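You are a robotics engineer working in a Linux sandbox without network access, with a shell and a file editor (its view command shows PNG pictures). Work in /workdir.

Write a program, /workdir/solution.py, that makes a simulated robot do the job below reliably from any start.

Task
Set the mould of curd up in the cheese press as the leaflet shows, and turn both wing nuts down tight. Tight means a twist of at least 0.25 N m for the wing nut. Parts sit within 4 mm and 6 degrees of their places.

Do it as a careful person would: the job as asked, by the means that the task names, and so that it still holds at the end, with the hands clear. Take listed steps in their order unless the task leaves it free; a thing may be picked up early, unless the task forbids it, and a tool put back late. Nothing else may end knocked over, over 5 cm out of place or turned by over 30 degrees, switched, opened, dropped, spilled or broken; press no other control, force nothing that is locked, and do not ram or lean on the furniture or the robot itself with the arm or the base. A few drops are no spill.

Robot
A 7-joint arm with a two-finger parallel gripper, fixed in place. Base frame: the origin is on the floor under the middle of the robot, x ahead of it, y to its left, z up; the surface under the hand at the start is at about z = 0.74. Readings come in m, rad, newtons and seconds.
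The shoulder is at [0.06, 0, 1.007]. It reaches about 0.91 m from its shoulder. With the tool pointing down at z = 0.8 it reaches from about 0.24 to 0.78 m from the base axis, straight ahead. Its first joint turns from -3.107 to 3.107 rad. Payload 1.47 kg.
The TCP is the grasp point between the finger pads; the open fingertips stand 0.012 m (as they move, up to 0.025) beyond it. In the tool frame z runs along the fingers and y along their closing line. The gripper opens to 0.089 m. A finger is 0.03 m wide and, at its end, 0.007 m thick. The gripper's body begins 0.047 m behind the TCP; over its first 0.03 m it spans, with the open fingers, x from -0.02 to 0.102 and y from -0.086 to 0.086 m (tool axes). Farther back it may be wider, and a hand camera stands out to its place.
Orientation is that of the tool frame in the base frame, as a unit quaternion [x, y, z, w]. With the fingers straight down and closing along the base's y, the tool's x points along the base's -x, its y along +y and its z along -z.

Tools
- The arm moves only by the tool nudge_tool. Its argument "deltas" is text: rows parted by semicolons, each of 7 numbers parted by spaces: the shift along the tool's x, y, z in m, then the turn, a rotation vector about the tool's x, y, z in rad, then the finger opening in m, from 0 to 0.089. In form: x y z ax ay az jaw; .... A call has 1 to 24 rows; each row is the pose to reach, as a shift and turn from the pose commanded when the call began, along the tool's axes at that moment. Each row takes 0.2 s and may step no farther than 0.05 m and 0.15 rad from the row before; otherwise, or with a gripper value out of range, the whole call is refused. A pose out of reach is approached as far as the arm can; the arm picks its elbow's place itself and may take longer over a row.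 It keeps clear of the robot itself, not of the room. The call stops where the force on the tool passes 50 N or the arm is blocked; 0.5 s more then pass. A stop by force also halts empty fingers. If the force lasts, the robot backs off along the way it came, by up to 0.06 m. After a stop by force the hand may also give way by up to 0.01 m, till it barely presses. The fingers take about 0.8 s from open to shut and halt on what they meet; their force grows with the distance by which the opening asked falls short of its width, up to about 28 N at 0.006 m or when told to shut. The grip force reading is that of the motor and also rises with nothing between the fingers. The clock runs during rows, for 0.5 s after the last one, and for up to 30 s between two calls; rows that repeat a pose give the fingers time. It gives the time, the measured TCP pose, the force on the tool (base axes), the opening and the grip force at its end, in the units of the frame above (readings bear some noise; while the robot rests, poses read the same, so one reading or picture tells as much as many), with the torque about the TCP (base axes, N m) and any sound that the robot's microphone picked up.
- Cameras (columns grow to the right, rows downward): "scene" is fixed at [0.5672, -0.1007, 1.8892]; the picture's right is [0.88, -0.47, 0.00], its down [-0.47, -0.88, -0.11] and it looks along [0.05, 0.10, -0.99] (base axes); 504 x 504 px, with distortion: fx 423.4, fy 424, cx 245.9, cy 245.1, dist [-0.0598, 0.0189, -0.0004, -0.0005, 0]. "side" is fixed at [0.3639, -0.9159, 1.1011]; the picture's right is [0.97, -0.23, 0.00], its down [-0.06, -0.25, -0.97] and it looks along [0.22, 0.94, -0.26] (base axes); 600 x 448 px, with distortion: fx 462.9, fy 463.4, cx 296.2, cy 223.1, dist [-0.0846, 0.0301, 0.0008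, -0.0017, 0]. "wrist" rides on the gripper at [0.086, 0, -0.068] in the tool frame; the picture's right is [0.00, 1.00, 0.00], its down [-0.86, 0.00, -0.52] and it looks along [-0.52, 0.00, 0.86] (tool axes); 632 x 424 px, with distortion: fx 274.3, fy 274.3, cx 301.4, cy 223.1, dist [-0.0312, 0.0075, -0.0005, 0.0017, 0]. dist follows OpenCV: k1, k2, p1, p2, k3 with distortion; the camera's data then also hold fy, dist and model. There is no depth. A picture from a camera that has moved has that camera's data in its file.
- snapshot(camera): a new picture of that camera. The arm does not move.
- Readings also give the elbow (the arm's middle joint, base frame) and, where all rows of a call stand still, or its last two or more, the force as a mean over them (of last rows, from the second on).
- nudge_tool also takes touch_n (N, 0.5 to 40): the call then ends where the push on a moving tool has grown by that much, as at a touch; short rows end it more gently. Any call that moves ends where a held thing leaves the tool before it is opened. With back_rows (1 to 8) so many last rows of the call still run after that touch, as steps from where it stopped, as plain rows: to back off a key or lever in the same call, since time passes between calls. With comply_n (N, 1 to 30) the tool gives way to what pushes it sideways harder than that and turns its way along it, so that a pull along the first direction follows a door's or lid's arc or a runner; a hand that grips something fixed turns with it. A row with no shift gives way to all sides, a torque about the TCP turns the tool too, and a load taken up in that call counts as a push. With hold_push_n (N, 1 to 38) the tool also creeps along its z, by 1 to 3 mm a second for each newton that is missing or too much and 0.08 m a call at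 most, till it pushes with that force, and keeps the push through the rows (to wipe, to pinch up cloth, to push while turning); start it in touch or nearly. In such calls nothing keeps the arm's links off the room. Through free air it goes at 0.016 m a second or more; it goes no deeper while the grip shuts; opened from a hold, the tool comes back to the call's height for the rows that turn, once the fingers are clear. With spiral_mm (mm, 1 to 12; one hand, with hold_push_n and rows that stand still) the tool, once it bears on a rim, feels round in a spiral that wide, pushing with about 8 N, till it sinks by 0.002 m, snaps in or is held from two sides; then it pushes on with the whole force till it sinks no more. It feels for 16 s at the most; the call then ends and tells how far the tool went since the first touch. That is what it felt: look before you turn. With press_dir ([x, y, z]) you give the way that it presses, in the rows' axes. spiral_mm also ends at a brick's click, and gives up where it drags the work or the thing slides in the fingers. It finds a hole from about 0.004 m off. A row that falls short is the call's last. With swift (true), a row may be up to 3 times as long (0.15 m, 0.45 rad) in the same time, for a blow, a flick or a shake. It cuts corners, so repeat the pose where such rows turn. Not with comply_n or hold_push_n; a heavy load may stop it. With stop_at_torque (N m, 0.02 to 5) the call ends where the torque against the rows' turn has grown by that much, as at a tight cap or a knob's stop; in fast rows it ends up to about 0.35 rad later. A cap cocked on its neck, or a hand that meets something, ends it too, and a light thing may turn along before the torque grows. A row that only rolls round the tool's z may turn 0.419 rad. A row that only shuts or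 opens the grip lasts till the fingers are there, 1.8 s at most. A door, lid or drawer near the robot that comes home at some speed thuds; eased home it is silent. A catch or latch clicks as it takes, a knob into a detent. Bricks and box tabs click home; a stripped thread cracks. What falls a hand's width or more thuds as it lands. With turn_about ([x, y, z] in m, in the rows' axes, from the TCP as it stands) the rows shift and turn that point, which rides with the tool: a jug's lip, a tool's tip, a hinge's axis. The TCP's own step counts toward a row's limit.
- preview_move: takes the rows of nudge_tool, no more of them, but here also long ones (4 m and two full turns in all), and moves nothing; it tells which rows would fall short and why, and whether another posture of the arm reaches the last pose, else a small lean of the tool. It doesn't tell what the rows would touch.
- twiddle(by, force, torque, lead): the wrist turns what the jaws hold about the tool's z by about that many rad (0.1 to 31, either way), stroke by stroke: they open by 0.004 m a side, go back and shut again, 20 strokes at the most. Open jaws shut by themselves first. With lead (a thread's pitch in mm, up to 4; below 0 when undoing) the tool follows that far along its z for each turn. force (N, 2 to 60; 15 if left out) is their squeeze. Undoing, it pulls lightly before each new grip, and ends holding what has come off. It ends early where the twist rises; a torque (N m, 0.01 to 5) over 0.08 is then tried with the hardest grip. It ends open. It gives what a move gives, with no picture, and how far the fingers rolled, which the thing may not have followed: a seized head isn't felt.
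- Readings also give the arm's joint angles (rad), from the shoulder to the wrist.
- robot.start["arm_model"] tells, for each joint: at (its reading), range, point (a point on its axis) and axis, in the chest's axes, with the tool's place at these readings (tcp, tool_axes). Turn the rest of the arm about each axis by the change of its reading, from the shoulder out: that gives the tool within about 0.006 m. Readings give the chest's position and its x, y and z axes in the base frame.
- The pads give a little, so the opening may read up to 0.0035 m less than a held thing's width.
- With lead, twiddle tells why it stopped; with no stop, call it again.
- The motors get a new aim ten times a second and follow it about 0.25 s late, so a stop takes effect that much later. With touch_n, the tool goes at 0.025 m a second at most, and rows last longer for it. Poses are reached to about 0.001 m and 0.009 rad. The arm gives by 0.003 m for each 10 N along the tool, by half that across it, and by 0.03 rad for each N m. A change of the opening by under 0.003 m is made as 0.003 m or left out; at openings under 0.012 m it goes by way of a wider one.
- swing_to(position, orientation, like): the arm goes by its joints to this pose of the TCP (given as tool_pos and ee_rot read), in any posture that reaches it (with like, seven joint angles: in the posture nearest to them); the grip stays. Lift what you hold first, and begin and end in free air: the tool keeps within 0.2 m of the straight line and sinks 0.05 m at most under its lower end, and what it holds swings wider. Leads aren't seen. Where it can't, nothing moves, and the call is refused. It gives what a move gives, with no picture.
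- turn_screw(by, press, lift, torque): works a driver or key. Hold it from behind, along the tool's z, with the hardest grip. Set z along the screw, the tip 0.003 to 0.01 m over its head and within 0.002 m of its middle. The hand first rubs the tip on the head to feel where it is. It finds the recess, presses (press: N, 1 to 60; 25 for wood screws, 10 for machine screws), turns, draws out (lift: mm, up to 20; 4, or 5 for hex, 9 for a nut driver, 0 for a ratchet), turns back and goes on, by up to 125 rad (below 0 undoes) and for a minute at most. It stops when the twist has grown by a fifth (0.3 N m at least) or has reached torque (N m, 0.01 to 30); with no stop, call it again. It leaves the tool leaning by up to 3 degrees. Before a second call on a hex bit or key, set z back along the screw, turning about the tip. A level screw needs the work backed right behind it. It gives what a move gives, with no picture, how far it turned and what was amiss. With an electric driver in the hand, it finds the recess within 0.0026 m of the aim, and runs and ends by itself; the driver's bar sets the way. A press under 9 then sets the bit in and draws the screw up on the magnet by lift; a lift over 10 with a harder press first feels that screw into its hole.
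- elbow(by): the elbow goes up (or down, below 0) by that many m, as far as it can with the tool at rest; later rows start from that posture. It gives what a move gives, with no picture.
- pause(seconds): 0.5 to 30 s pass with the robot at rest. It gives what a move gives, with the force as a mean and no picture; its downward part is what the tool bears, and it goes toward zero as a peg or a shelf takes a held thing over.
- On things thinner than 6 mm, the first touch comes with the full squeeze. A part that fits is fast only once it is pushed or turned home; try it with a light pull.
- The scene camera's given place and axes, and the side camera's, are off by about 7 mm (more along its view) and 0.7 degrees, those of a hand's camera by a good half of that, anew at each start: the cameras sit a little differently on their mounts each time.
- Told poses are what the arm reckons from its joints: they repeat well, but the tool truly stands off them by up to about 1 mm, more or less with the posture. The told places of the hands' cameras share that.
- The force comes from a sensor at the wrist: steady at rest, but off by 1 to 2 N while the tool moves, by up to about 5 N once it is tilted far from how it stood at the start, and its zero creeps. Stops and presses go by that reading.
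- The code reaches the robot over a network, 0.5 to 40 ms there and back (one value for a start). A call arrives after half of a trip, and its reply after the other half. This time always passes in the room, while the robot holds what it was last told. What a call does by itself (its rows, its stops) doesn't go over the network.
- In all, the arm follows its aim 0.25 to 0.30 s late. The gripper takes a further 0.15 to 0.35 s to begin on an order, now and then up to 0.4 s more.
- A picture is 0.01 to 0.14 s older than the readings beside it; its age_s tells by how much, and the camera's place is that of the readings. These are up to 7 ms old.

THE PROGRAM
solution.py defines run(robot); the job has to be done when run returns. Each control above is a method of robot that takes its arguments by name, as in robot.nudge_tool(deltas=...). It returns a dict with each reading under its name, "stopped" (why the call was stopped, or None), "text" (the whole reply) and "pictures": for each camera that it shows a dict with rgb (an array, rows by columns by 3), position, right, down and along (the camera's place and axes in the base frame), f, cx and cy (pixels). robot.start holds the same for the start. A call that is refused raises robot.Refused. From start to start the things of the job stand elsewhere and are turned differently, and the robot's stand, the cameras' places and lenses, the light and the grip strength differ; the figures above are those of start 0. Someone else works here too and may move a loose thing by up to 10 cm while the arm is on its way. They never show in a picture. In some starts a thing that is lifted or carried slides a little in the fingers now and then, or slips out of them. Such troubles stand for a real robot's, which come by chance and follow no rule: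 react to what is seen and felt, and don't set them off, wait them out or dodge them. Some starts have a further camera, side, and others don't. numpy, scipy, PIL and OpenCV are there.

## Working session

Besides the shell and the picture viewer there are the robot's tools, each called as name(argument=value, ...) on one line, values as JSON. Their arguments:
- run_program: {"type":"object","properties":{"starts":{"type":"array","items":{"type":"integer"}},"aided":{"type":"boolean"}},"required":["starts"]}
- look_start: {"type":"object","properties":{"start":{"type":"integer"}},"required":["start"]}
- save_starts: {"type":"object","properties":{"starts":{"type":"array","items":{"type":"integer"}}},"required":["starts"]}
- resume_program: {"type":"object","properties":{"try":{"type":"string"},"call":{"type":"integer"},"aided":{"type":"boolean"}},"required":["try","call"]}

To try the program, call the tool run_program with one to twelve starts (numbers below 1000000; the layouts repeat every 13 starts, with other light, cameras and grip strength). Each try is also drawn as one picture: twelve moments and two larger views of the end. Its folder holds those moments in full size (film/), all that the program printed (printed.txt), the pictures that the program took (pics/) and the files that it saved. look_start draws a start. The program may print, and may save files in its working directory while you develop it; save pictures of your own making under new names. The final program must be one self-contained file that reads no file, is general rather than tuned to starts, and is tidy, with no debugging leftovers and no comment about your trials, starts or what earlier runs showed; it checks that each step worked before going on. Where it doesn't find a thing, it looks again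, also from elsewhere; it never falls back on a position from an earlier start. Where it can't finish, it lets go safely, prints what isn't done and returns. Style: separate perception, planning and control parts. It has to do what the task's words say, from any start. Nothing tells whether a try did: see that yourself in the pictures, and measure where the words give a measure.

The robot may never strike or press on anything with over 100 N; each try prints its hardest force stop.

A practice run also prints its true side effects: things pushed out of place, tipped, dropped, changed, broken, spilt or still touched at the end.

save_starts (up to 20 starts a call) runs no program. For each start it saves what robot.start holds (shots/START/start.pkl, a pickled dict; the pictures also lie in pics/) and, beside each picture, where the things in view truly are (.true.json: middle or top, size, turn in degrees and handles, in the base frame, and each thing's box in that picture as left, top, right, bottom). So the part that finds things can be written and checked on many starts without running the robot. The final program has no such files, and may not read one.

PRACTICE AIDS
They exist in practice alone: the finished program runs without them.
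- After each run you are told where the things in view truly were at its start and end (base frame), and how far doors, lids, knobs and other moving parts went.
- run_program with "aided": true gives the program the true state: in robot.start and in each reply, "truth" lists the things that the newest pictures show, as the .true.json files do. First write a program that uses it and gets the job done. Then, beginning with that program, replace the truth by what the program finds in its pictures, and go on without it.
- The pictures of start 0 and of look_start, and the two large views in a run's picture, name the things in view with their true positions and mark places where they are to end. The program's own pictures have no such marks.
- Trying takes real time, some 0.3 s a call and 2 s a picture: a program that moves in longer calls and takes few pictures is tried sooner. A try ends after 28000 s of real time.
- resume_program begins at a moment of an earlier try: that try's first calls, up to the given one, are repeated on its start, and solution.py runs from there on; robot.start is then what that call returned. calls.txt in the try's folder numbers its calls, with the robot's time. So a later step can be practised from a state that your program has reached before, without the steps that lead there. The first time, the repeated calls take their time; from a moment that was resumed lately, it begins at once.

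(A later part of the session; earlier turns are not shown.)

run_program(starts=[0,1,2,3,4,5,6,7,8,10,11,12], aided=true)

```text
start 0: the program ran to its end; ended at 30 s after 19 calls; force stops 0; side effects: none; picture: runs/005_start0/film.png
truly, at the start (base frame, m): cheese press base middle [0.616, 0.015, 0.864], turned -98.0 degrees; whey cup middle [0.548, 0.225, 0.757], turned -103.0 degrees; whey tray middle [0.714, 0.239, 0.749], turned -101.0 degrees; cheese mould middle [0.688, 0.389, 0.776], turned -111.0 degrees; mould follower middle [0.425, 0.182, 0.758], turned -125.0 degrees; pusher block middle [0.446, 0.338, 0.764], turned -102.0 degrees; press bar middle [0.464, -0.247, 0.748], turned -113.0 degrees; press spring middle [0.697, -0.174, 0.768], turned -82.0 degrees; thrust washer middle [0.659, -0.205, 0.752], turned -82.0 degrees; press bar middle [0.569, -0.237, 0.748], turned -82.0 degrees; press spring middle [0.705, -0.229, 0.768], turned -82.0 degrees; thrust washer middle [0.667, -0.265, 0.752], turned -82.0 degrees; wing nut middle [0.721, -0.312, 0.761], turned -82.0 degrees; wing nut middle [0.681, -0.353, 0.761], turned -82.0 degrees; peg board middle [0.691, -0.261, 0.752], turned -82.0 degrees
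truly, at the end (base frame, m): cheese press base middle [0.616, 0.015, 0.864], turned -98.0 degrees; whey cup middle [0.548, 0.225, 0.757], turned -103.0 degrees; whey tray middle [0.714, 0.239, 0.749], turned -101.0 degrees; cheese mould middle [0.688, 0.389, 0.776], turned -111.0 degrees; mould follower middle [0.425, 0.182, 0.758], turned -125.0 degrees; pusher block middle [0.446, 0.338, 0.764], turned -102.0 degrees; press bar middle [0.464, -0.247, 0.748], turned -113.0 degrees; press spring middle [0.697, -0.174, 0.768], turned -82.0 degrees; thrust washer middle [0.659, -0.205, 0.752], turned -82.0 degrees; press bar middle [0.569, -0.237, 0.748], turned -82.0 degrees; press spring middle [0.705, -0.229, 0.768], turned -82.0 degrees; thrust washer middle [0.667, -0.265, 0.752], turned -82.0 degrees; wing nut middle [0.721, -0.312, 0.761], turned -82.0 degrees; wing nut middle [0.681, -0.353, 0.761], turned -82.0 degrees; peg board middle [0.691, -0.261, 0.752], turned -82.0 degrees; leaflet middle [0.897, -0.245, 0.873], turned -92.0 degrees
survey [-0.35 -0.19 -0.13  2.05 -0.04  0.84  0.03]
survey [-0.03 -0.19  0.16  2.05  0.04  0.85 -0.02]
survey [ 0.25 -0.22  0.41  2.06  0.13  0.85 -0.1 ]
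cal [ 0.    0.27  0.03  1.49 -0.01  1.38 -1.57]
cal [ 0.14  0.27 -0.13  1.49  0.04  1.38  0.14]
cal [ 0.28  0.28 -0.3   1.49  0.09  1.38  1.86]
cal [ 0.3  -0.18 -0.23  2.22 -0.26  0.61  0.39]
board [-0.03  0.39 -0.38  1.93  0.33  0.42 -0.23]
board [-0.18  0.34 -0.36  1.98  0.4   0.43 -0.43]

start 1: the program ran to its end; ended at 30 s after 19 calls; force stops 0; side effects: none; picture: runs/005_start1/film.png
truly, at the start (base frame, m): cheese press base middle [0.665, 0.02, 0.864], turned -106.0 degrees; whey cup middle [0.48, 0.068, 0.757], turned -106.0 degrees; whey tray middle [0.773, 0.236, 0.749], turned -66.0 degrees; cheese mould middle [0.677, 0.39, 0.776], turned -78.0 degrees; mould follower middle [0.486, 0.297, 0.758], turned -93.0 degrees; pusher block middle [0.474, 0.383, 0.764], turned -79.0 degrees; press bar middle [0.4, -0.104, 0.748], turned -111.0 degrees; press spring middle [0.735, -0.162, 0.768], turned -98.0 degrees; thrust washer middle [0.69, -0.181, 0.752], turned -98.0 degrees; press bar middle [0.493, -0.203, 0.748], turned -88.0 degrees; press spring middle [0.727, -0.216, 0.768], turned -98.0 degrees; thrust washer middle [0.681, -0.24, 0.752], turned -98.0 degrees; wing nut middle [0.719, -0.301, 0.761], turned -98.0 degrees; wing nut middle [0.67, -0.329, 0.761], turned -98.0 degrees; peg board middle [0.705, -0.244, 0.752], turned -98.0 degrees
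truly, at the end (base frame, m): cheese press base middle [0.665, 0.02, 0.864], turned -106.0 degrees; whey cup middle [0.48, 0.068, 0.757], turned -106.0 degrees; whey tray middle [0.773, 0.236, 0.749], turned -66.0 degrees; cheese mould middle [0.677, 0.39, 0.776], turned -78.0 degrees; mould follower middle [0.486, 0.297, 0.758], turned -93.0 degrees; pusher block middle [0.474, 0.383, 0.764], turned -79.0 degrees; press bar middle [0.4, -0.104, 0.748], turned -111.0 degrees; press spring middle [0.735, -0.162, 0.768], turned -98.0 degrees; thrust washer middle [0.69, -0.181, 0.752], turned -98.0 degrees; press bar middle [0.493, -0.203, 0.748], turned -88.0 degrees; press spring middle [0.727, -0.216, 0.768], turned -98.0 degrees; thrust washer middle [0.681, -0.24, 0.752], turned -98.0 degrees; wing nut middle [0.719, -0.301, 0.761], turned -98.0 degrees; wing nut middle [0.67, -0.329, 0.761], turned -98.0 degrees; peg board middle [0.705, -0.244, 0.752], turned -98.0 degrees; leaflet middle [0.891, -0.372, 0.873], turned -93.0 degrees
survey [-0.47 -0.19 -0.02  2.05 -0.    0.85  0.  ]
survey [-0.14 -0.2   0.26  2.06  0.07  0.84 -0.05]
survey [ 0.1  -0.23  0.54  2.05  0.18  0.85 -0.13]
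cal [-0.12  0.49  0.22  1.18 -0.11  1.48 -1.38]
cal [ 0.06  0.48 -0.03  1.19  0.01  1.48  0.3 ]
cal [ 0.23  0.48 -0.29  1.2   0.13  1.48  1.98]
cal [ 0.25  0.   -0.16  2.02 -0.31  0.65  0.58]
board [-0.11  0.4  -0.26  1.91  0.23  0.42 -0.16]
board [-0.27  0.35 -0.24  1.96  0.31  0.42 -0.37]

start 2: the program crashed; ended at 3 s after 2 calls; force stops 0; side effects: none; picture: runs/005_start2/film.png
truly, at the start (base frame, m): cheese press base middle [0.62, 0.09, 0.864], turned -74.0 degrees; whey cup middle [0.43, 0.242, 0.757], turned -81.0 degrees; whey tray middle [0.649, 0.316, 0.749], turned -80.0 degrees; cheese mould middle [0.681, 0.477, 0.776], turned -117.0 degrees; mould follower middle [0.408, 0.335, 0.758], turned -69.0 degrees; pusher block middle [0.447, 0.494, 0.764], turned -96.0 degrees; press bar middle [0.485, -0.178, 0.748], turned -100.0 degrees; press spring middle [0.707, -0.093, 0.768], turned -85.0 degrees; thrust washer middle [0.667, -0.121, 0.752], turned -85.0 degrees; press bar middle [0.58, -0.17, 0.748], turned -85.0 degrees; press spring middle [0.712, -0.147, 0.768], turned -85.0 degrees; thrust washer middle [0.672, -0.181, 0.752], turned -85.0 degrees; wing nut middle [0.723, -0.232, 0.761], turned -85.0 degrees; wing nut middle [0.681, -0.271, 0.761], turned -85.0 degrees; peg board middle [0.696, -0.179, 0.752], turned -85.0 degrees
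truly, at the end (base frame, m): cheese press base middle [0.62, 0.09, 0.864], turned -74.0 degrees; whey cup middle [0.43, 0.242, 0.757], turned -81.0 degrees; whey tray middle [0.649, 0.316, 0.749], turned -80.0 degrees; cheese mould middle [0.681, 0.477, 0.776], turned -117.0 degrees; mould follower middle [0.408, 0.335, 0.758], turned -69.0 degrees; pusher block middle [0.447, 0.494, 0.764], turned -96.0 degrees; press bar middle [0.485, -0.178, 0.748], turned -100.0 degrees; press spring middle [0.707, -0.093, 0.768], turned -85.0 degrees; thrust washer middle [0.667, -0.121, 0.752], turned -85.0 degrees; press bar middle [0.58, -0.17, 0.748], turned -85.0 degrees; press spring middle [0.712, -0.147, 0.768], turned -85.0 degrees; thrust washer middle [0.672, -0.181, 0.752], turned -85.0 degrees; wing nut middle [0.723, -0.232, 0.761], turned -85.0 degrees; wing nut middle [0.681, -0.271, 0.761], turned -85.0 degrees; peg board middle [0.696, -0.179, 0.752], turned -85.0 degrees
Traceback (most recent call last):
  File "solution.py", line 751, in run
    a.go(*([first] if b==bs[0] else []),tg); snap('survey')
    ~~~~^^^^^^^^^^^^^^^^^^^^^^^^^^^^^^^^^^^
  File "solution.py", line 731, in go
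    return self.follow(poses + [start] * rest, **options)
           ~~~~~~~~~~~^^^^^^^^^^^^^^^^^^^^^^^^^^^^^^^^^^^
  File "solution.py", line 722, in follow
    if stopped := self._note(self.robot.nudge_tool(deltas=text, **options)):
                             ~~~~~~~~~~~~~~~~~~~~~^^^^^^^^^^^^^^^^^^^^^^^^
Refused: row 1 steps farther than a row can; nothing moved

start 3: the program ran to its end; ended at 33 s after 19 calls; force stops 0; side effects: none; picture: runs/005_start3/film.png
truly, at the start (base frame, m): cheese press base middle [0.558, 0.1, 0.864], turned -74.0 degrees; whey cup middle [0.392, 0.193, 0.757], turned -89.0 degrees; whey tray middle [0.626, 0.317, 0.749], turned -87.0 degrees; cheese mould middle [0.638, 0.454, 0.776], turned -74.0 degrees; mould follower middle [0.403, 0.359, 0.758], turned -123.0 degrees; pusher block middle [0.539, 0.464, 0.764], turned -74.0 degrees; press bar middle [0.468, -0.149, 0.748], turned -103.0 degrees; press spring middle [0.725, -0.094, 0.768], turned -79.0 degrees; thrust washer middle [0.688, -0.127, 0.752], turned -79.0 degrees; press bar middle [0.596, -0.176, 0.748], turned -96.0 degrees; press spring middle [0.735, -0.148, 0.768], turned -79.0 degrees; thrust washer middle [0.7, -0.186, 0.752], turned -79.0 degrees; wing nut middle [0.756, -0.231, 0.761], turned -79.0 degrees; wing nut middle [0.718, -0.274, 0.761], turned -79.0 degrees
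truly, at the end (base frame, m): cheese press base middle [0.558, 0.1, 0.864], turned -74.0 degrees; whey cup middle [0.392, 0.193, 0.757], turned -89.0 degrees; whey tray middle [0.626, 0.317, 0.749], turned -87.0 degrees; cheese mould middle [0.638, 0.454, 0.776], turned -74.0 degrees; mould follower middle [0.403, 0.359, 0.758], turned -123.0 degrees; pusher block middle [0.539, 0.464, 0.764], turned -74.0 degrees; press bar middle [0.468, -0.149, 0.748], turned -103.0 degrees; press spring middle [0.725, -0.094, 0.768], turned -79.0 degrees; thrust washer middle [0.688, -0.127, 0.752], turned -79.0 degrees; press bar middle [0.596, -0.176, 0.748], turned -96.0 degrees; press spring middle [0.735, -0.148, 0.768], turned -79.0 degrees; thrust washer middle [0.7, -0.186, 0.752], turned -79.0 degrees; wing nut middle [0.756, -0.231, 0.761], turned -79.0 degrees; wing nut middle [0.718, -0.274, 0.761], turned -79.0 degrees; peg board middle [0.723, -0.181, 0.752], turned -79.0 degrees; leaflet middle [0.906, -0.266, 0.873], turned -86.0 degrees
survey [ 0.33 -0.2   0.34  2.04  0.1   0.85 -0.07]
survey [ 0.06 -0.19  0.07  2.05  0.02  0.85 -0.02]
survey [-0.24 -0.19 -0.22  2.04 -0.06  0.85  0.04]
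cal [ 0.18  0.09  0.03  1.72 -0.01  1.32 -1.82]
cal [ 0.22  0.09 -0.03  1.72  0.    1.32 -0.09]
cal [ 0.28  0.1  -0.09  1.71  0.01  1.33  1.66]
cal [ 0.42 -0.36 -0.22  2.38 -0.06  0.59 -0.04]
board [ 0.09  0.4  -0.38  1.91  0.32  0.43 -0.22]
board [-0.07  0.36 -0.35  1.96  0.4   0.43 -0.43]

start 4: the program ran to its end; ended at 32 s after 19 calls; force stops 0; side effects: none; picture: runs/005_start4/film.png
truly, at the start (base frame, m): cheese press base middle [0.634, -0.018, 0.864], turned -102.0 degrees; whey cup middle [0.475, 0.073, 0.757], turned -128.0 degrees; whey tray middle [0.719, 0.187, 0.749], turned -85.0 degrees; cheese mould middle [0.703, 0.343, 0.776], turned -71.0 degrees; mould follower middle [0.463, 0.18, 0.758], turned -96.0 degrees; pusher block middle [0.558, 0.397, 0.764], turned -91.0 degrees; press bar middle [0.436, -0.218, 0.748], turned -95.0 degrees; press spring middle [0.726, -0.23, 0.768], turned -121.0 degrees; thrust washer middle [0.677, -0.23, 0.752], turned -121.0 degrees; press bar middle [0.533, -0.266, 0.748], turned -95.0 degrees; press spring middle [0.698, -0.277, 0.768], turned -121.0 degrees; thrust washer middle [0.646, -0.281, 0.752], turned -121.0 degrees; wing nut middle [0.658, -0.352, 0.761], turned -121.0 degrees; wing nut middle [0.601, -0.359, 0.761], turned -121.0 degrees
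truly, at the end (base frame, m): cheese press base middle [0.634, -0.018, 0.864], turned -102.0 degrees; whey cup middle [0.475, 0.073, 0.757], turned -128.0 degrees; whey tray middle [0.719, 0.187, 0.749], turned -85.0 degrees; cheese mould middle [0.703, 0.343, 0.776], turned -71.0 degrees; mould follower middle [0.463, 0.18, 0.758], turned -96.0 degrees; pusher block middle [0.558, 0.397, 0.764], turned -91.0 degrees; press bar middle [0.436, -0.218, 0.748], turned -95.0 degrees; press spring middle [0.726, -0.23, 0.768], turned -121.0 degrees; thrust washer middle [0.677, -0.23, 0.752], turned -121.0 degrees; press bar middle [0.533, -0.266, 0.748], turned -95.0 degrees; press spring middle [0.698, -0.277, 0.768], turned -121.0 degrees; thrust washer middle [0.646, -0.281, 0.752], turned -121.0 degrees; wing nut middle [0.658, -0.352, 0.761], turned -121.0 degrees; wing nut middle [0.601, -0.359, 0.761], turned -121.0 degrees; peg board middle [0.667, -0.294, 0.752], turned -121.0 degrees; leaflet middle [0.866, -0.385, 0.873], turned -98.0 degrees
survey [ 0.47 -0.19  0.21  2.05  0.07  0.85 -0.05]
survey [ 0.18 -0.19 -0.04  2.05 -0.01  0.85  0.01]
survey [-0.13 -0.2  -0.33  2.05 -0.1   0.85  0.07]
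cal [ 0.04  0.34 -0.09  1.4   0.03  1.4  -1.59]
cal [ 0.24  0.36 -0.34  1.38  0.12  1.42  0.11]
cal [ 0.43  0.4  -0.61  1.39  0.23  1.43  1.78]
cal [ 0.5  -0.13 -0.48  2.15 -0.31  0.61  0.43]
board [ 0.12  0.41 -0.6   1.96  0.48  0.44 -0.34]
board [-0.04  0.35 -0.57  2.01  0.55  0.44 -0.54]

start 5: the program ran to its end; ended at 30 s after 19 calls; force stops 0; side effects: none; picture: runs/005_start5/film.png
truly, at the start (base frame, m): cheese press base middle [0.554, 0.201, 0.864], turned -91.0 degrees; whey cup middle [0.488, 0.393, 0.757], turned -73.0 degrees; whey tray middle [0.601, 0.446, 0.749], turned -77.0 degrees; cheese mould middle [0.617, 0.576, 0.776], turned -71.0 degrees; mould follower middle [0.387, 0.365, 0.758], turned -52.0 degrees; pusher block middle [0.46, 0.563, 0.764], turned -77.0 degrees; press bar middle [0.533, -0.098, 0.748], turned -46.0 degrees; press spring middle [0.732, 0.05, 0.768], turned -83.0 degrees; thrust washer middle [0.693, 0.02, 0.752], turned -83.0 degrees; press bar middle [0.63, -0.054, 0.748], turned -74.0 degrees; press spring middle [0.739, -0.005, 0.768], turned -83.0 degrees; thrust washer middle [0.701, -0.039, 0.752], turned -83.0 degrees; wing nut middle [0.753, -0.088, 0.761], turned -83.0 degrees; wing nut middle [0.713, -0.129, 0.761], turned -83.0 degrees
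truly, at the end (base frame, m): cheese press base middle [0.554, 0.201, 0.864], turned -91.0 degrees; whey cup middle [0.488, 0.393, 0.757], turned -73.0 degrees; whey tray middle [0.601, 0.446, 0.749], turned -77.0 degrees; cheese mould middle [0.617, 0.576, 0.776], turned -71.0 degrees; mould follower middle [0.387, 0.365, 0.758], turned -52.0 degrees; pusher block middle [0.46, 0.563, 0.764], turned -77.0 degrees; press bar middle [0.533, -0.098, 0.748], turned -46.0 degrees; press spring middle [0.732, 0.05, 0.768], turned -83.0 degrees; thrust washer middle [0.693, 0.02, 0.752], turned -83.0 degrees; press bar middle [0.63, -0.054, 0.748], turned -74.0 degrees; press spring middle [0.739, -0.005, 0.768], turned -83.0 degrees; thrust washer middle [0.701, -0.039, 0.752], turned -83.0 degrees; wing nut middle [0.753, -0.088, 0.761], turned -83.0 degrees; wing nut middle [0.713, -0.129, 0.761], turned -83.0 degrees; peg board middle [0.725, -0.037, 0.752], turned -83.0 degrees; leaflet middle [0.939, -0.021, 0.873], turned -79.0 degrees
survey [-0.25 -0.19 -0.22  2.05 -0.06  0.85  0.05]
survey [ 0.06 -0.19  0.08  2.05  0.02  0.84 -0.01]
survey [ 0.33 -0.21  0.34  2.05  0.1   0.85 -0.08]
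cal [ 0.23  0.19  0.18  1.6  -0.03  1.35 -1.32]
cal [ 0.34  0.19  0.05  1.6  -0.01  1.35  0.41]
cal [ 0.44  0.19 -0.06  1.6   0.02  1.35  2.13]
cal [ 0.48 -0.22  0.    2.24 -0.39  0.69  0.75]
board [ 0.26  0.33 -0.32  2.01  0.25  0.39 -0.18]
board [ 0.09  0.28 -0.29  2.06  0.35  0.39 -0.4 ]

start 6: the program ran to its end; ended at 33 s after 19 calls; force stops 0; side effects: none; picture: runs/005_start6/film.png
truly, at the start (base frame, m): cheese press base middle [0.573, 0.094, 0.864], turned -86.0 degrees; whey cup middle [0.524, 0.247, 0.757], turned -101.0 degrees; whey tray middle [0.677, 0.327, 0.749], turned -93.0 degrees; cheese mould middle [0.644, 0.451, 0.776], turned -87.0 degrees; mould follower middle [0.398, 0.275, 0.758], turned -105.0 degrees; pusher block middle [0.529, 0.509, 0.764], turned -59.0 degrees; press bar middle [0.441, -0.144, 0.748], turned -96.0 degrees; press spring middle [0.723, -0.078, 0.768], turned -91.0 degrees; thrust washer middle [0.681, -0.103, 0.752], turned -91.0 degrees; press bar middle [0.548, -0.169, 0.748], turned -68.0 degrees; press spring middle [0.723, -0.133, 0.768], turned -91.0 degrees; thrust washer middle [0.68, -0.163, 0.752], turned -91.0 degrees; wing nut middle [0.726, -0.218, 0.761], turned -91.0 degrees; wing nut middle [0.68, -0.253, 0.761], turned -91.0 degrees
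truly, at the end (base frame, m): cheese press base middle [0.573, 0.094, 0.864], turned -86.0 degrees; whey cup middle [0.524, 0.247, 0.757], turned -101.0 degrees; whey tray middle [0.677, 0.327, 0.749], turned -93.0 degrees; cheese mould middle [0.644, 0.451, 0.776], turned -87.0 degrees; mould follower middle [0.398, 0.275, 0.758], turned -105.0 degrees; pusher block middle [0.529, 0.509, 0.764], turned -59.0 degrees; press bar middle [0.441, -0.144, 0.748], turned -96.0 degrees; press spring middle [0.723, -0.078, 0.768], turned -91.0 degrees; thrust washer middle [0.681, -0.103, 0.752], turned -91.0 degrees; press bar middle [0.548, -0.169, 0.748], turned -68.0 degrees; press spring middle [0.723, -0.133, 0.768], turned -91.0 degrees; thrust washer middle [0.68, -0.163, 0.752], turned -91.0 degrees; wing nut middle [0.726, -0.218, 0.761], turned -91.0 degrees; wing nut middle [0.68, -0.253, 0.761], turned -91.0 degrees; peg board middle [0.704, -0.163, 0.752], turned -91.0 degrees; leaflet middle [0.905, -0.173, 0.873], turned -76.0 degrees
survey [ 0.48 -0.19  0.2   2.04  0.06  0.85 -0.04]
survey [ 0.2  -0.19 -0.05  2.05 -0.02  0.84  0.02]
survey [-0.12 -0.2  -0.34  2.05 -0.1   0.85  0.06]
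cal [ 0.24  0.15 -0.07  1.65  0.01  1.34 -1.64]
cal [ 0.32  0.15 -0.15  1.65  0.02  1.34  0.09]
cal [ 0.49  0.15 -0.34  1.66  0.06  1.34  1.82]
cal [ 0.57 -0.32 -0.34  2.34 -0.32  0.61  0.37]
board [ 0.3   0.36 -0.56  2.01  0.42  0.41 -0.29]
board [ 0.13  0.31 -0.53  2.05  0.5   0.43 -0.51]

start 7: the program ran to its end; ended at 32 s after 19 calls; force stops 0; side effects: none; picture: runs/005_start7/film.png
truly, at the start (base frame, m): cheese press base middle [0.579, -0.053, 0.864], turned -103.0 degrees; whey cup middle [0.43, 0.064, 0.757], turned -113.0 degrees; whey tray middle [0.728, 0.147, 0.749], turned -121.0 degrees; cheese mould middle [0.773, 0.31, 0.776], turned -106.0 degrees; mould follower middle [0.576, 0.236, 0.758], turned -91.0 degrees; pusher block middle [0.477, 0.262, 0.764], turned -75.0 degrees; press bar middle [0.352, -0.221, 0.748], turned -65.0 degrees; press spring middle [0.668, -0.274, 0.768], turned -100.0 degrees; thrust washer middle [0.622, -0.291, 0.752], turned -100.0 degrees; press bar middle [0.52, -0.327, 0.748], turned -89.0 degrees; press spring middle [0.659, -0.328, 0.768], turned -100.0 degrees; thrust washer middle [0.612, -0.35, 0.752], turned -100.0 degrees; wing nut middle [0.648, -0.412, 0.761], turned -100.0 degrees; wing nut middle [0.598, -0.439, 0.761], turned -100.0 degrees
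truly, at the end (base frame, m): cheese press base middle [0.579, -0.053, 0.864], turned -103.0 degrees; whey cup middle [0.43, 0.064, 0.757], turned -113.0 degrees; whey tray middle [0.728, 0.147, 0.749], turned -121.0 degrees; cheese mould middle [0.773, 0.31, 0.776], turned -106.0 degrees; mould follower middle [0.576, 0.236, 0.758], turned -91.0 degrees; pusher block middle [0.477, 0.262, 0.764], turned -75.0 degrees; press bar middle [0.352, -0.221, 0.748], turned -65.0 degrees; press spring middle [0.668, -0.274, 0.768], turned -100.0 degrees; thrust washer middle [0.622, -0.291, 0.752], turned -100.0 degrees; press bar middle [0.52, -0.327, 0.748], turned -89.0 degrees; press spring middle [0.659, -0.328, 0.768], turned -100.0 degrees; thrust washer middle [0.612, -0.35, 0.752], turned -100.0 degrees; wing nut middle [0.648, -0.412, 0.761], turned -100.0 degrees; wing nut middle [0.598, -0.439, 0.761], turned -100.0 degrees; peg board middle [0.636, -0.354, 0.752], turned -100.0 degrees; leaflet middle [0.833, -0.358, 0.873], turned -98.0 degrees
survey [ 0.7  -0.19 -0.    2.05  0.    0.84  0.  ]
survey [ 0.46 -0.19 -0.3   2.04 -0.08  0.85  0.05]
survey [ 0.11 -0.23 -0.55  2.05 -0.18  0.86  0.13]
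cal [ 0.38  0.16 -0.53  1.66  0.09  1.34 -1.68]
cal [ 0.46  0.18 -0.62  1.65  0.1   1.35  0.05]
cal [ 0.62  0.21 -0.81  1.65  0.16  1.36  1.76]
cal [ 0.73 -0.41 -0.73  2.31 -0.61  0.68  0.59]
board [ 0.26  0.52 -0.89  1.92  0.76  0.54 -0.51]
board [ 0.11  0.45 -0.86  1.98  0.8   0.53 -0.7 ]

start 8: the program ran to its end; ended at 31 s after 19 calls; force stops 0; side effects: none; picture: runs/005_start8/film.png
truly, at the start (base frame, m): cheese press base middle [0.591, -0.042, 0.864], turned -101.0 degrees; whey cup middle [0.428, 0.111, 0.757], turned -70.0 degrees; whey tray middle [0.814, 0.101, 0.749], turned -135.0 degrees; cheese mould middle [0.72, 0.27, 0.776], turned -95.0 degrees; mould follower middle [0.659, 0.15, 0.758], turned -98.0 degrees; pusher block middle [0.494, 0.368, 0.764], turned -129.0 degrees; press bar middle [0.377, -0.165, 0.748], turned -70.0 degrees; press spring middle [0.651, -0.241, 0.768], turned -101.0 degrees; thrust washer middle [0.605, -0.258, 0.752], turned -101.0 degrees; press bar middle [0.477, -0.302, 0.748], turned -105.0 degrees; press spring middle [0.641, -0.295, 0.768], turned -101.0 degrees; thrust washer middle [0.594, -0.317, 0.752], turned -101.0 degrees; wing nut middle [0.628, -0.38, 0.761], turned -101.0 degrees; wing nut middle [0.577, -0.405, 0.761], turned -101.0 degrees; peg board middle [0.617, -0.321, 0.752], turned -101.0 degrees
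truly, at the end (base frame, m): cheese press base middle [0.591, -0.042, 0.864], turned -101.0 degrees; whey cup middle [0.428, 0.111, 0.757], turned -70.0 degrees; whey tray middle [0.814, 0.101, 0.749], turned -135.0 degrees; cheese mould middle [0.72, 0.27, 0.776], turned -95.0 degrees; mould follower middle [0.659, 0.15, 0.758], turned -98.0 degrees; pusher block middle [0.494, 0.368, 0.764], turned -129.0 degrees; press bar middle [0.377, -0.165, 0.748], turned -70.0 degrees; press spring middle [0.651, -0.241, 0.768], turned -101.0 degrees; thrust washer middle [0.605, -0.258, 0.752], turned -101.0 degrees; press bar middle [0.477, -0.302, 0.748], turned -105.0 degrees; press spring middle [0.641, -0.295, 0.768], turned -101.0 degrees; thrust washer middle [0.594, -0.317, 0.752], turned -101.0 degrees; wing nut middle [0.628, -0.38, 0.761], turned -101.0 degrees; wing nut middle [0.577, -0.405, 0.761], turned -101.0 degrees; peg board middle [0.617, -0.321, 0.752], turned -101.0 degrees; leaflet middle [0.82, -0.376, 0.873], turned -95.0 degrees
survey [-0.34 -0.19 -0.13  2.05 -0.04  0.84  0.04]
survey [-0.03 -0.2   0.15  2.05  0.05  0.85 -0.04]
survey [ 0.26 -0.21  0.41  2.05  0.12  0.85 -0.09]
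cal [-0.02  0.19 -0.07  1.6   0.02  1.35 -1.64]
cal [ 0.09  0.19 -0.18  1.6   0.03  1.36  0.09]
cal [ 0.19  0.19 -0.3   1.61  0.06  1.35  1.82]
cal [ 0.24 -0.27 -0.28  2.3  -0.26  0.6   0.31]
board [-0.04  0.28 -0.49  2.1   0.3   0.38 -0.21]
board [-0.21  0.23 -0.45  2.15  0.42  0.37 -0.47]

start 10: the program ran to its end; ended at 30 s after 19 calls; force stops 0; side effects: none; picture: runs/005_start10/film.png
truly, at the start (base frame, m): cheese press base middle [0.631, -0.012, 0.864], turned -113.0 degrees; whey cup middle [0.576, 0.173, 0.757], turned -117.0 degrees; whey tray middle [0.722, 0.188, 0.749], turned -89.0 degrees; cheese mould middle [0.804, 0.322, 0.776], turned -119.0 degrees; mould follower middle [0.594, 0.291, 0.758], turned -77.0 degrees; pusher block middle [0.649, 0.393, 0.764], turned -96.0 degrees; press bar middle [0.419, -0.153, 0.748], turned -118.0 degrees; press spring middle [0.689, -0.243, 0.768], turned -101.0 degrees; thrust washer middle [0.643, -0.259, 0.752], turned -101.0 degrees; press bar middle [0.509, -0.285, 0.748], turned -105.0 degrees; press spring middle [0.678, -0.297, 0.768], turned -101.0 degrees; thrust washer middle [0.631, -0.318, 0.752], turned -101.0 degrees; wing nut middle [0.665, -0.381, 0.761], turned -101.0 degrees; wing nut middle [0.614, -0.407, 0.761], turned -101.0 degrees; peg board middle [0.654, -0.323, 0.752], turned -101.0 degrees
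truly, at the end (base frame, m): cheese press base middle [0.631, -0.012, 0.864], turned -113.0 degrees; whey cup middle [0.576, 0.173, 0.757], turned -117.0 degrees; whey tray middle [0.722, 0.188, 0.749], turned -89.0 degrees; cheese mould middle [0.804, 0.322, 0.776], turned -119.0 degrees; mould follower middle [0.594, 0.291, 0.758], turned -77.0 degrees; pusher block middle [0.649, 0.393, 0.764], turned -96.0 degrees; press bar middle [0.419, -0.153, 0.748], turned -118.0 degrees; press spring middle [0.689, -0.243, 0.768], turned -101.0 degrees; thrust washer middle [0.643, -0.259, 0.752], turned -101.0 degrees; press bar middle [0.509, -0.285, 0.748], turned -105.0 degrees; press spring middle [0.678, -0.297, 0.768], turned -101.0 degrees; thrust washer middle [0.631, -0.318, 0.752], turned -101.0 degrees; wing nut middle [0.665, -0.381, 0.761], turned -101.0 degrees; wing nut middle [0.614, -0.407, 0.761], turned -101.0 degrees; peg board middle [0.654, -0.323, 0.752], turned -101.0 degrees; leaflet middle [0.87, -0.404, 0.873], turned -95.0 degrees
survey [-0.27 -0.19 -0.2   2.05 -0.04  0.84  0.04]
survey [ 0.04 -0.19  0.1   2.05  0.02  0.84 -0.01]
survey [ 0.31 -0.2   0.36  2.04  0.1   0.86 -0.07]
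cal [ 0.    0.33 -0.03  1.42  0.01  1.4  -1.37]
cal [ 0.16  0.34 -0.22  1.4   0.07  1.41  0.34]
cal [ 0.31  0.35 -0.42  1.41  0.15  1.41  2.03]
cal [ 0.37 -0.1  -0.3   2.11 -0.4   0.69  0.72]
board [-0.01  0.39 -0.51  1.96  0.4   0.43 -0.28]
board [-0.18  0.34 -0.48  2.    0.48  0.43 -0.49]

start 11: the program ran to its end; ended at 31 s after 19 calls; force stops 0; side effects: none; picture: runs/005_start11/film.png
truly, at the start (base frame, m): cheese press base middle [0.644, -0.03, 0.864], turned -112.0 degrees; whey cup middle [0.492, 0.111, 0.757], turned -73.0 degrees; whey tray middle [0.728, 0.178, 0.749], turned -87.0 degrees; cheese mould middle [0.736, 0.314, 0.776], turned -111.0 degrees; mould follower middle [0.559, 0.257, 0.758], turned -96.0 degrees; pusher block middle [0.528, 0.354, 0.764], turned -103.0 degrees; press bar middle [0.452, -0.282, 0.748], turned -80.0 degrees; press spring middle [0.653, -0.224, 0.768], turned -86.0 degrees; thrust washer middle [0.612, -0.252, 0.752], turned -86.0 degrees; press bar middle [0.54, -0.269, 0.748], turned -98.0 degrees; press spring middle [0.657, -0.279, 0.768], turned -86.0 degrees; thrust washer middle [0.617, -0.312, 0.752], turned -86.0 degrees; wing nut middle [0.667, -0.363, 0.761], turned -86.0 degrees; wing nut middle [0.625, -0.401, 0.761], turned -86.0 degrees
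truly, at the end (base frame, m): cheese press base middle [0.644, -0.03, 0.864], turned -112.0 degrees; whey cup middle [0.492, 0.111, 0.757], turned -73.0 degrees; whey tray middle [0.728, 0.178, 0.749], turned -87.0 degrees; cheese mould middle [0.736, 0.314, 0.776], turned -111.0 degrees; mould follower middle [0.559, 0.257, 0.758], turned -96.0 degrees; pusher block middle [0.528, 0.354, 0.764], turned -103.0 degrees; press bar middle [0.452, -0.282, 0.748], turned -80.0 degrees; press spring middle [0.653, -0.224, 0.768], turned -86.0 degrees; thrust washer middle [0.612, -0.252, 0.752], turned -86.0 degrees; press bar middle [0.54, -0.269, 0.748], turned -98.0 degrees; press spring middle [0.657, -0.279, 0.768], turned -86.0 degrees; thrust washer middle [0.617, -0.312, 0.752], turned -86.0 degrees; wing nut middle [0.667, -0.363, 0.761], turned -86.0 degrees; wing nut middle [0.625, -0.401, 0.761], turned -86.0 degrees; peg board middle [0.641, -0.31, 0.752], turned -86.0 degrees; leaflet middle [0.845, -0.384, 0.873], turned -98.0 degrees
survey [ 0.85 -0.19 -0.14  2.04 -0.04  0.85  0.03]
survey [ 0.6  -0.22 -0.42  2.05 -0.13  0.85  0.09]
survey [ 0.29 -0.25 -0.7   2.04 -0.24  0.86  0.17]
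cal [ 0.35  0.43 -0.55  1.32  0.22  1.44 -1.54]
cal [ 0.52  0.5  -0.81  1.31  0.35  1.48  0.13]
cal [ 0.69  0.63 -1.13  1.3   0.56  1.54  1.75]
cal [ 1.29 -0.19 -1.21  2.07 -0.6   0.73  0.8 ]
board [ 1.66 -0.56 -2.07  1.98 -0.91  0.57  0.61]
board [ 1.43 -0.57 -2.    2.03 -0.85  0.55  0.42]

start 12: the program ran to its end; ended at 31 s after 19 calls; force stops 0; side effects: none; picture: runs/005_start12/film.png
truly, at the start (base frame, m): cheese press base middle [0.671, -0.095, 0.864], turned -105.0 degrees; whey cup middle [0.586, 0.087, 0.757], turned -139.0 degrees; whey tray middle [0.772, 0.094, 0.749], turned -111.0 degrees; cheese mould middle [0.73, 0.244, 0.776], turned -121.0 degrees; mould follower middle [0.475, 0.155, 0.758], turned -99.0 degrees; pusher block middle [0.617, 0.312, 0.764], turned -121.0 degrees; press bar middle [0.338, -0.242, 0.748], turned -105.0 degrees; press spring middle [0.689, -0.33, 0.768], turned -126.0 degrees; thrust washer middle [0.64, -0.325, 0.752], turned -126.0 degrees; press bar middle [0.458, -0.35, 0.748], turned -132.0 degrees; press spring middle [0.656, -0.374, 0.768], turned -126.0 degrees; thrust washer middle [0.605, -0.374, 0.752], turned -126.0 degrees; wing nut middle [0.609, -0.445, 0.761], turned -126.0 degrees; wing nut middle [0.552, -0.447, 0.761], turned -126.0 degrees
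truly, at the end (base frame, m): cheese press base middle [0.671, -0.095, 0.864], turned -105.0 degrees; whey cup middle [0.586, 0.087, 0.757], turned -139.0 degrees; whey tray middle [0.772, 0.094, 0.749], turned -111.0 degrees; cheese mould middle [0.73, 0.244, 0.776], turned -121.0 degrees; mould follower middle [0.475, 0.155, 0.758], turned -99.0 degrees; pusher block middle [0.617, 0.312, 0.764], turned -121.0 degrees; press bar middle [0.338, -0.242, 0.748], turned -105.0 degrees; press spring middle [0.689, -0.33, 0.768], turned -126.0 degrees; thrust washer middle [0.64, -0.325, 0.752], turned -126.0 degrees; press bar middle [0.458, -0.35, 0.748], turned -132.0 degrees; press spring middle [0.656, -0.374, 0.768], turned -126.0 degrees; thrust washer middle [0.605, -0.374, 0.752], turned -126.0 degrees; wing nut middle [0.609, -0.445, 0.761], turned -126.0 degrees; wing nut middle [0.552, -0.447, 0.761], turned -126.0 degrees; peg board middle [0.624, -0.388, 0.752], turned -126.0 degrees; leaflet middle [0.817, -0.49, 0.873], turned -104.0 degrees
survey [-0.38 -0.19 -0.1   2.05 -0.04  0.84  0.03]
survey [-0.06 -0.2   0.18  2.05  0.06  0.85 -0.04]
survey [ 0.22 -0.21  0.43  2.05  0.14  0.86 -0.1 ]
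cal [-0.15  0.54 -0.01  1.1   0.    1.51 -1.63]
cal [ 0.01  0.55 -0.26  1.1   0.14  1.51  0.04]
cal [ 0.16  0.58 -0.52  1.09  0.27  1.53  1.71]
cal [ 0.23  0.02 -0.36  2.   -0.09  0.6   0.19]
board [-0.19  0.41 -0.44  1.92  0.37  0.43 -0.27]
board [-0.34  0.36 -0.41  1.97  0.44  0.44 -0.46]
```

```bash
cd /workdir; ls; ls dev dev/src dev/data runs; cat dev/build.sh
```

```text
dev
pics
runs
shots
solution.py
start0
view
dev:
ba.py
build.sh
cam.py
data
dims.py
lib0.py
m1.py
m2.py
m3.py
mos.py
old_models_param.py
rect.py
sheet.py
sol.py
src
t1.py
t2.py
t3.py
t4.py
x0.npy

dev/data:
004_start0

dev/src:
10_geometry.py
20_models.py
30_perception.py
35_eye.py
40_planning.py
50_arm.py

runs:
002_start0
003_start0
004_start0
005_start0
005_start1
005_start10
005_start11
005_start12
005_start2
005_start3
005_start4
005_start5
005_start6
005_start7
005_start8
#!/bin/bash
# build.sh [extra files...]: concatenates src into ../solution.py and sol.py
cd /workdir/dev; cat src/*.py > sol.py; cat src/*.py "$@" > ../solution.py
# Notes (dev)
Leaflet order: base; cup in recess; tray on plinth (spout over cup); mould between lugs; follower; block over knob; bar; 2 springs; bar; 2 washers; 2 wing nuts.
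Robot = xArm7 + xArm gripper. j7 dead zone when camera points toward the robot (j7=+-pi); j4 stretch at 0.40; j6=0 wrist singular.
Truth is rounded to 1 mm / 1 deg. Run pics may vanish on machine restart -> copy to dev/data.
```

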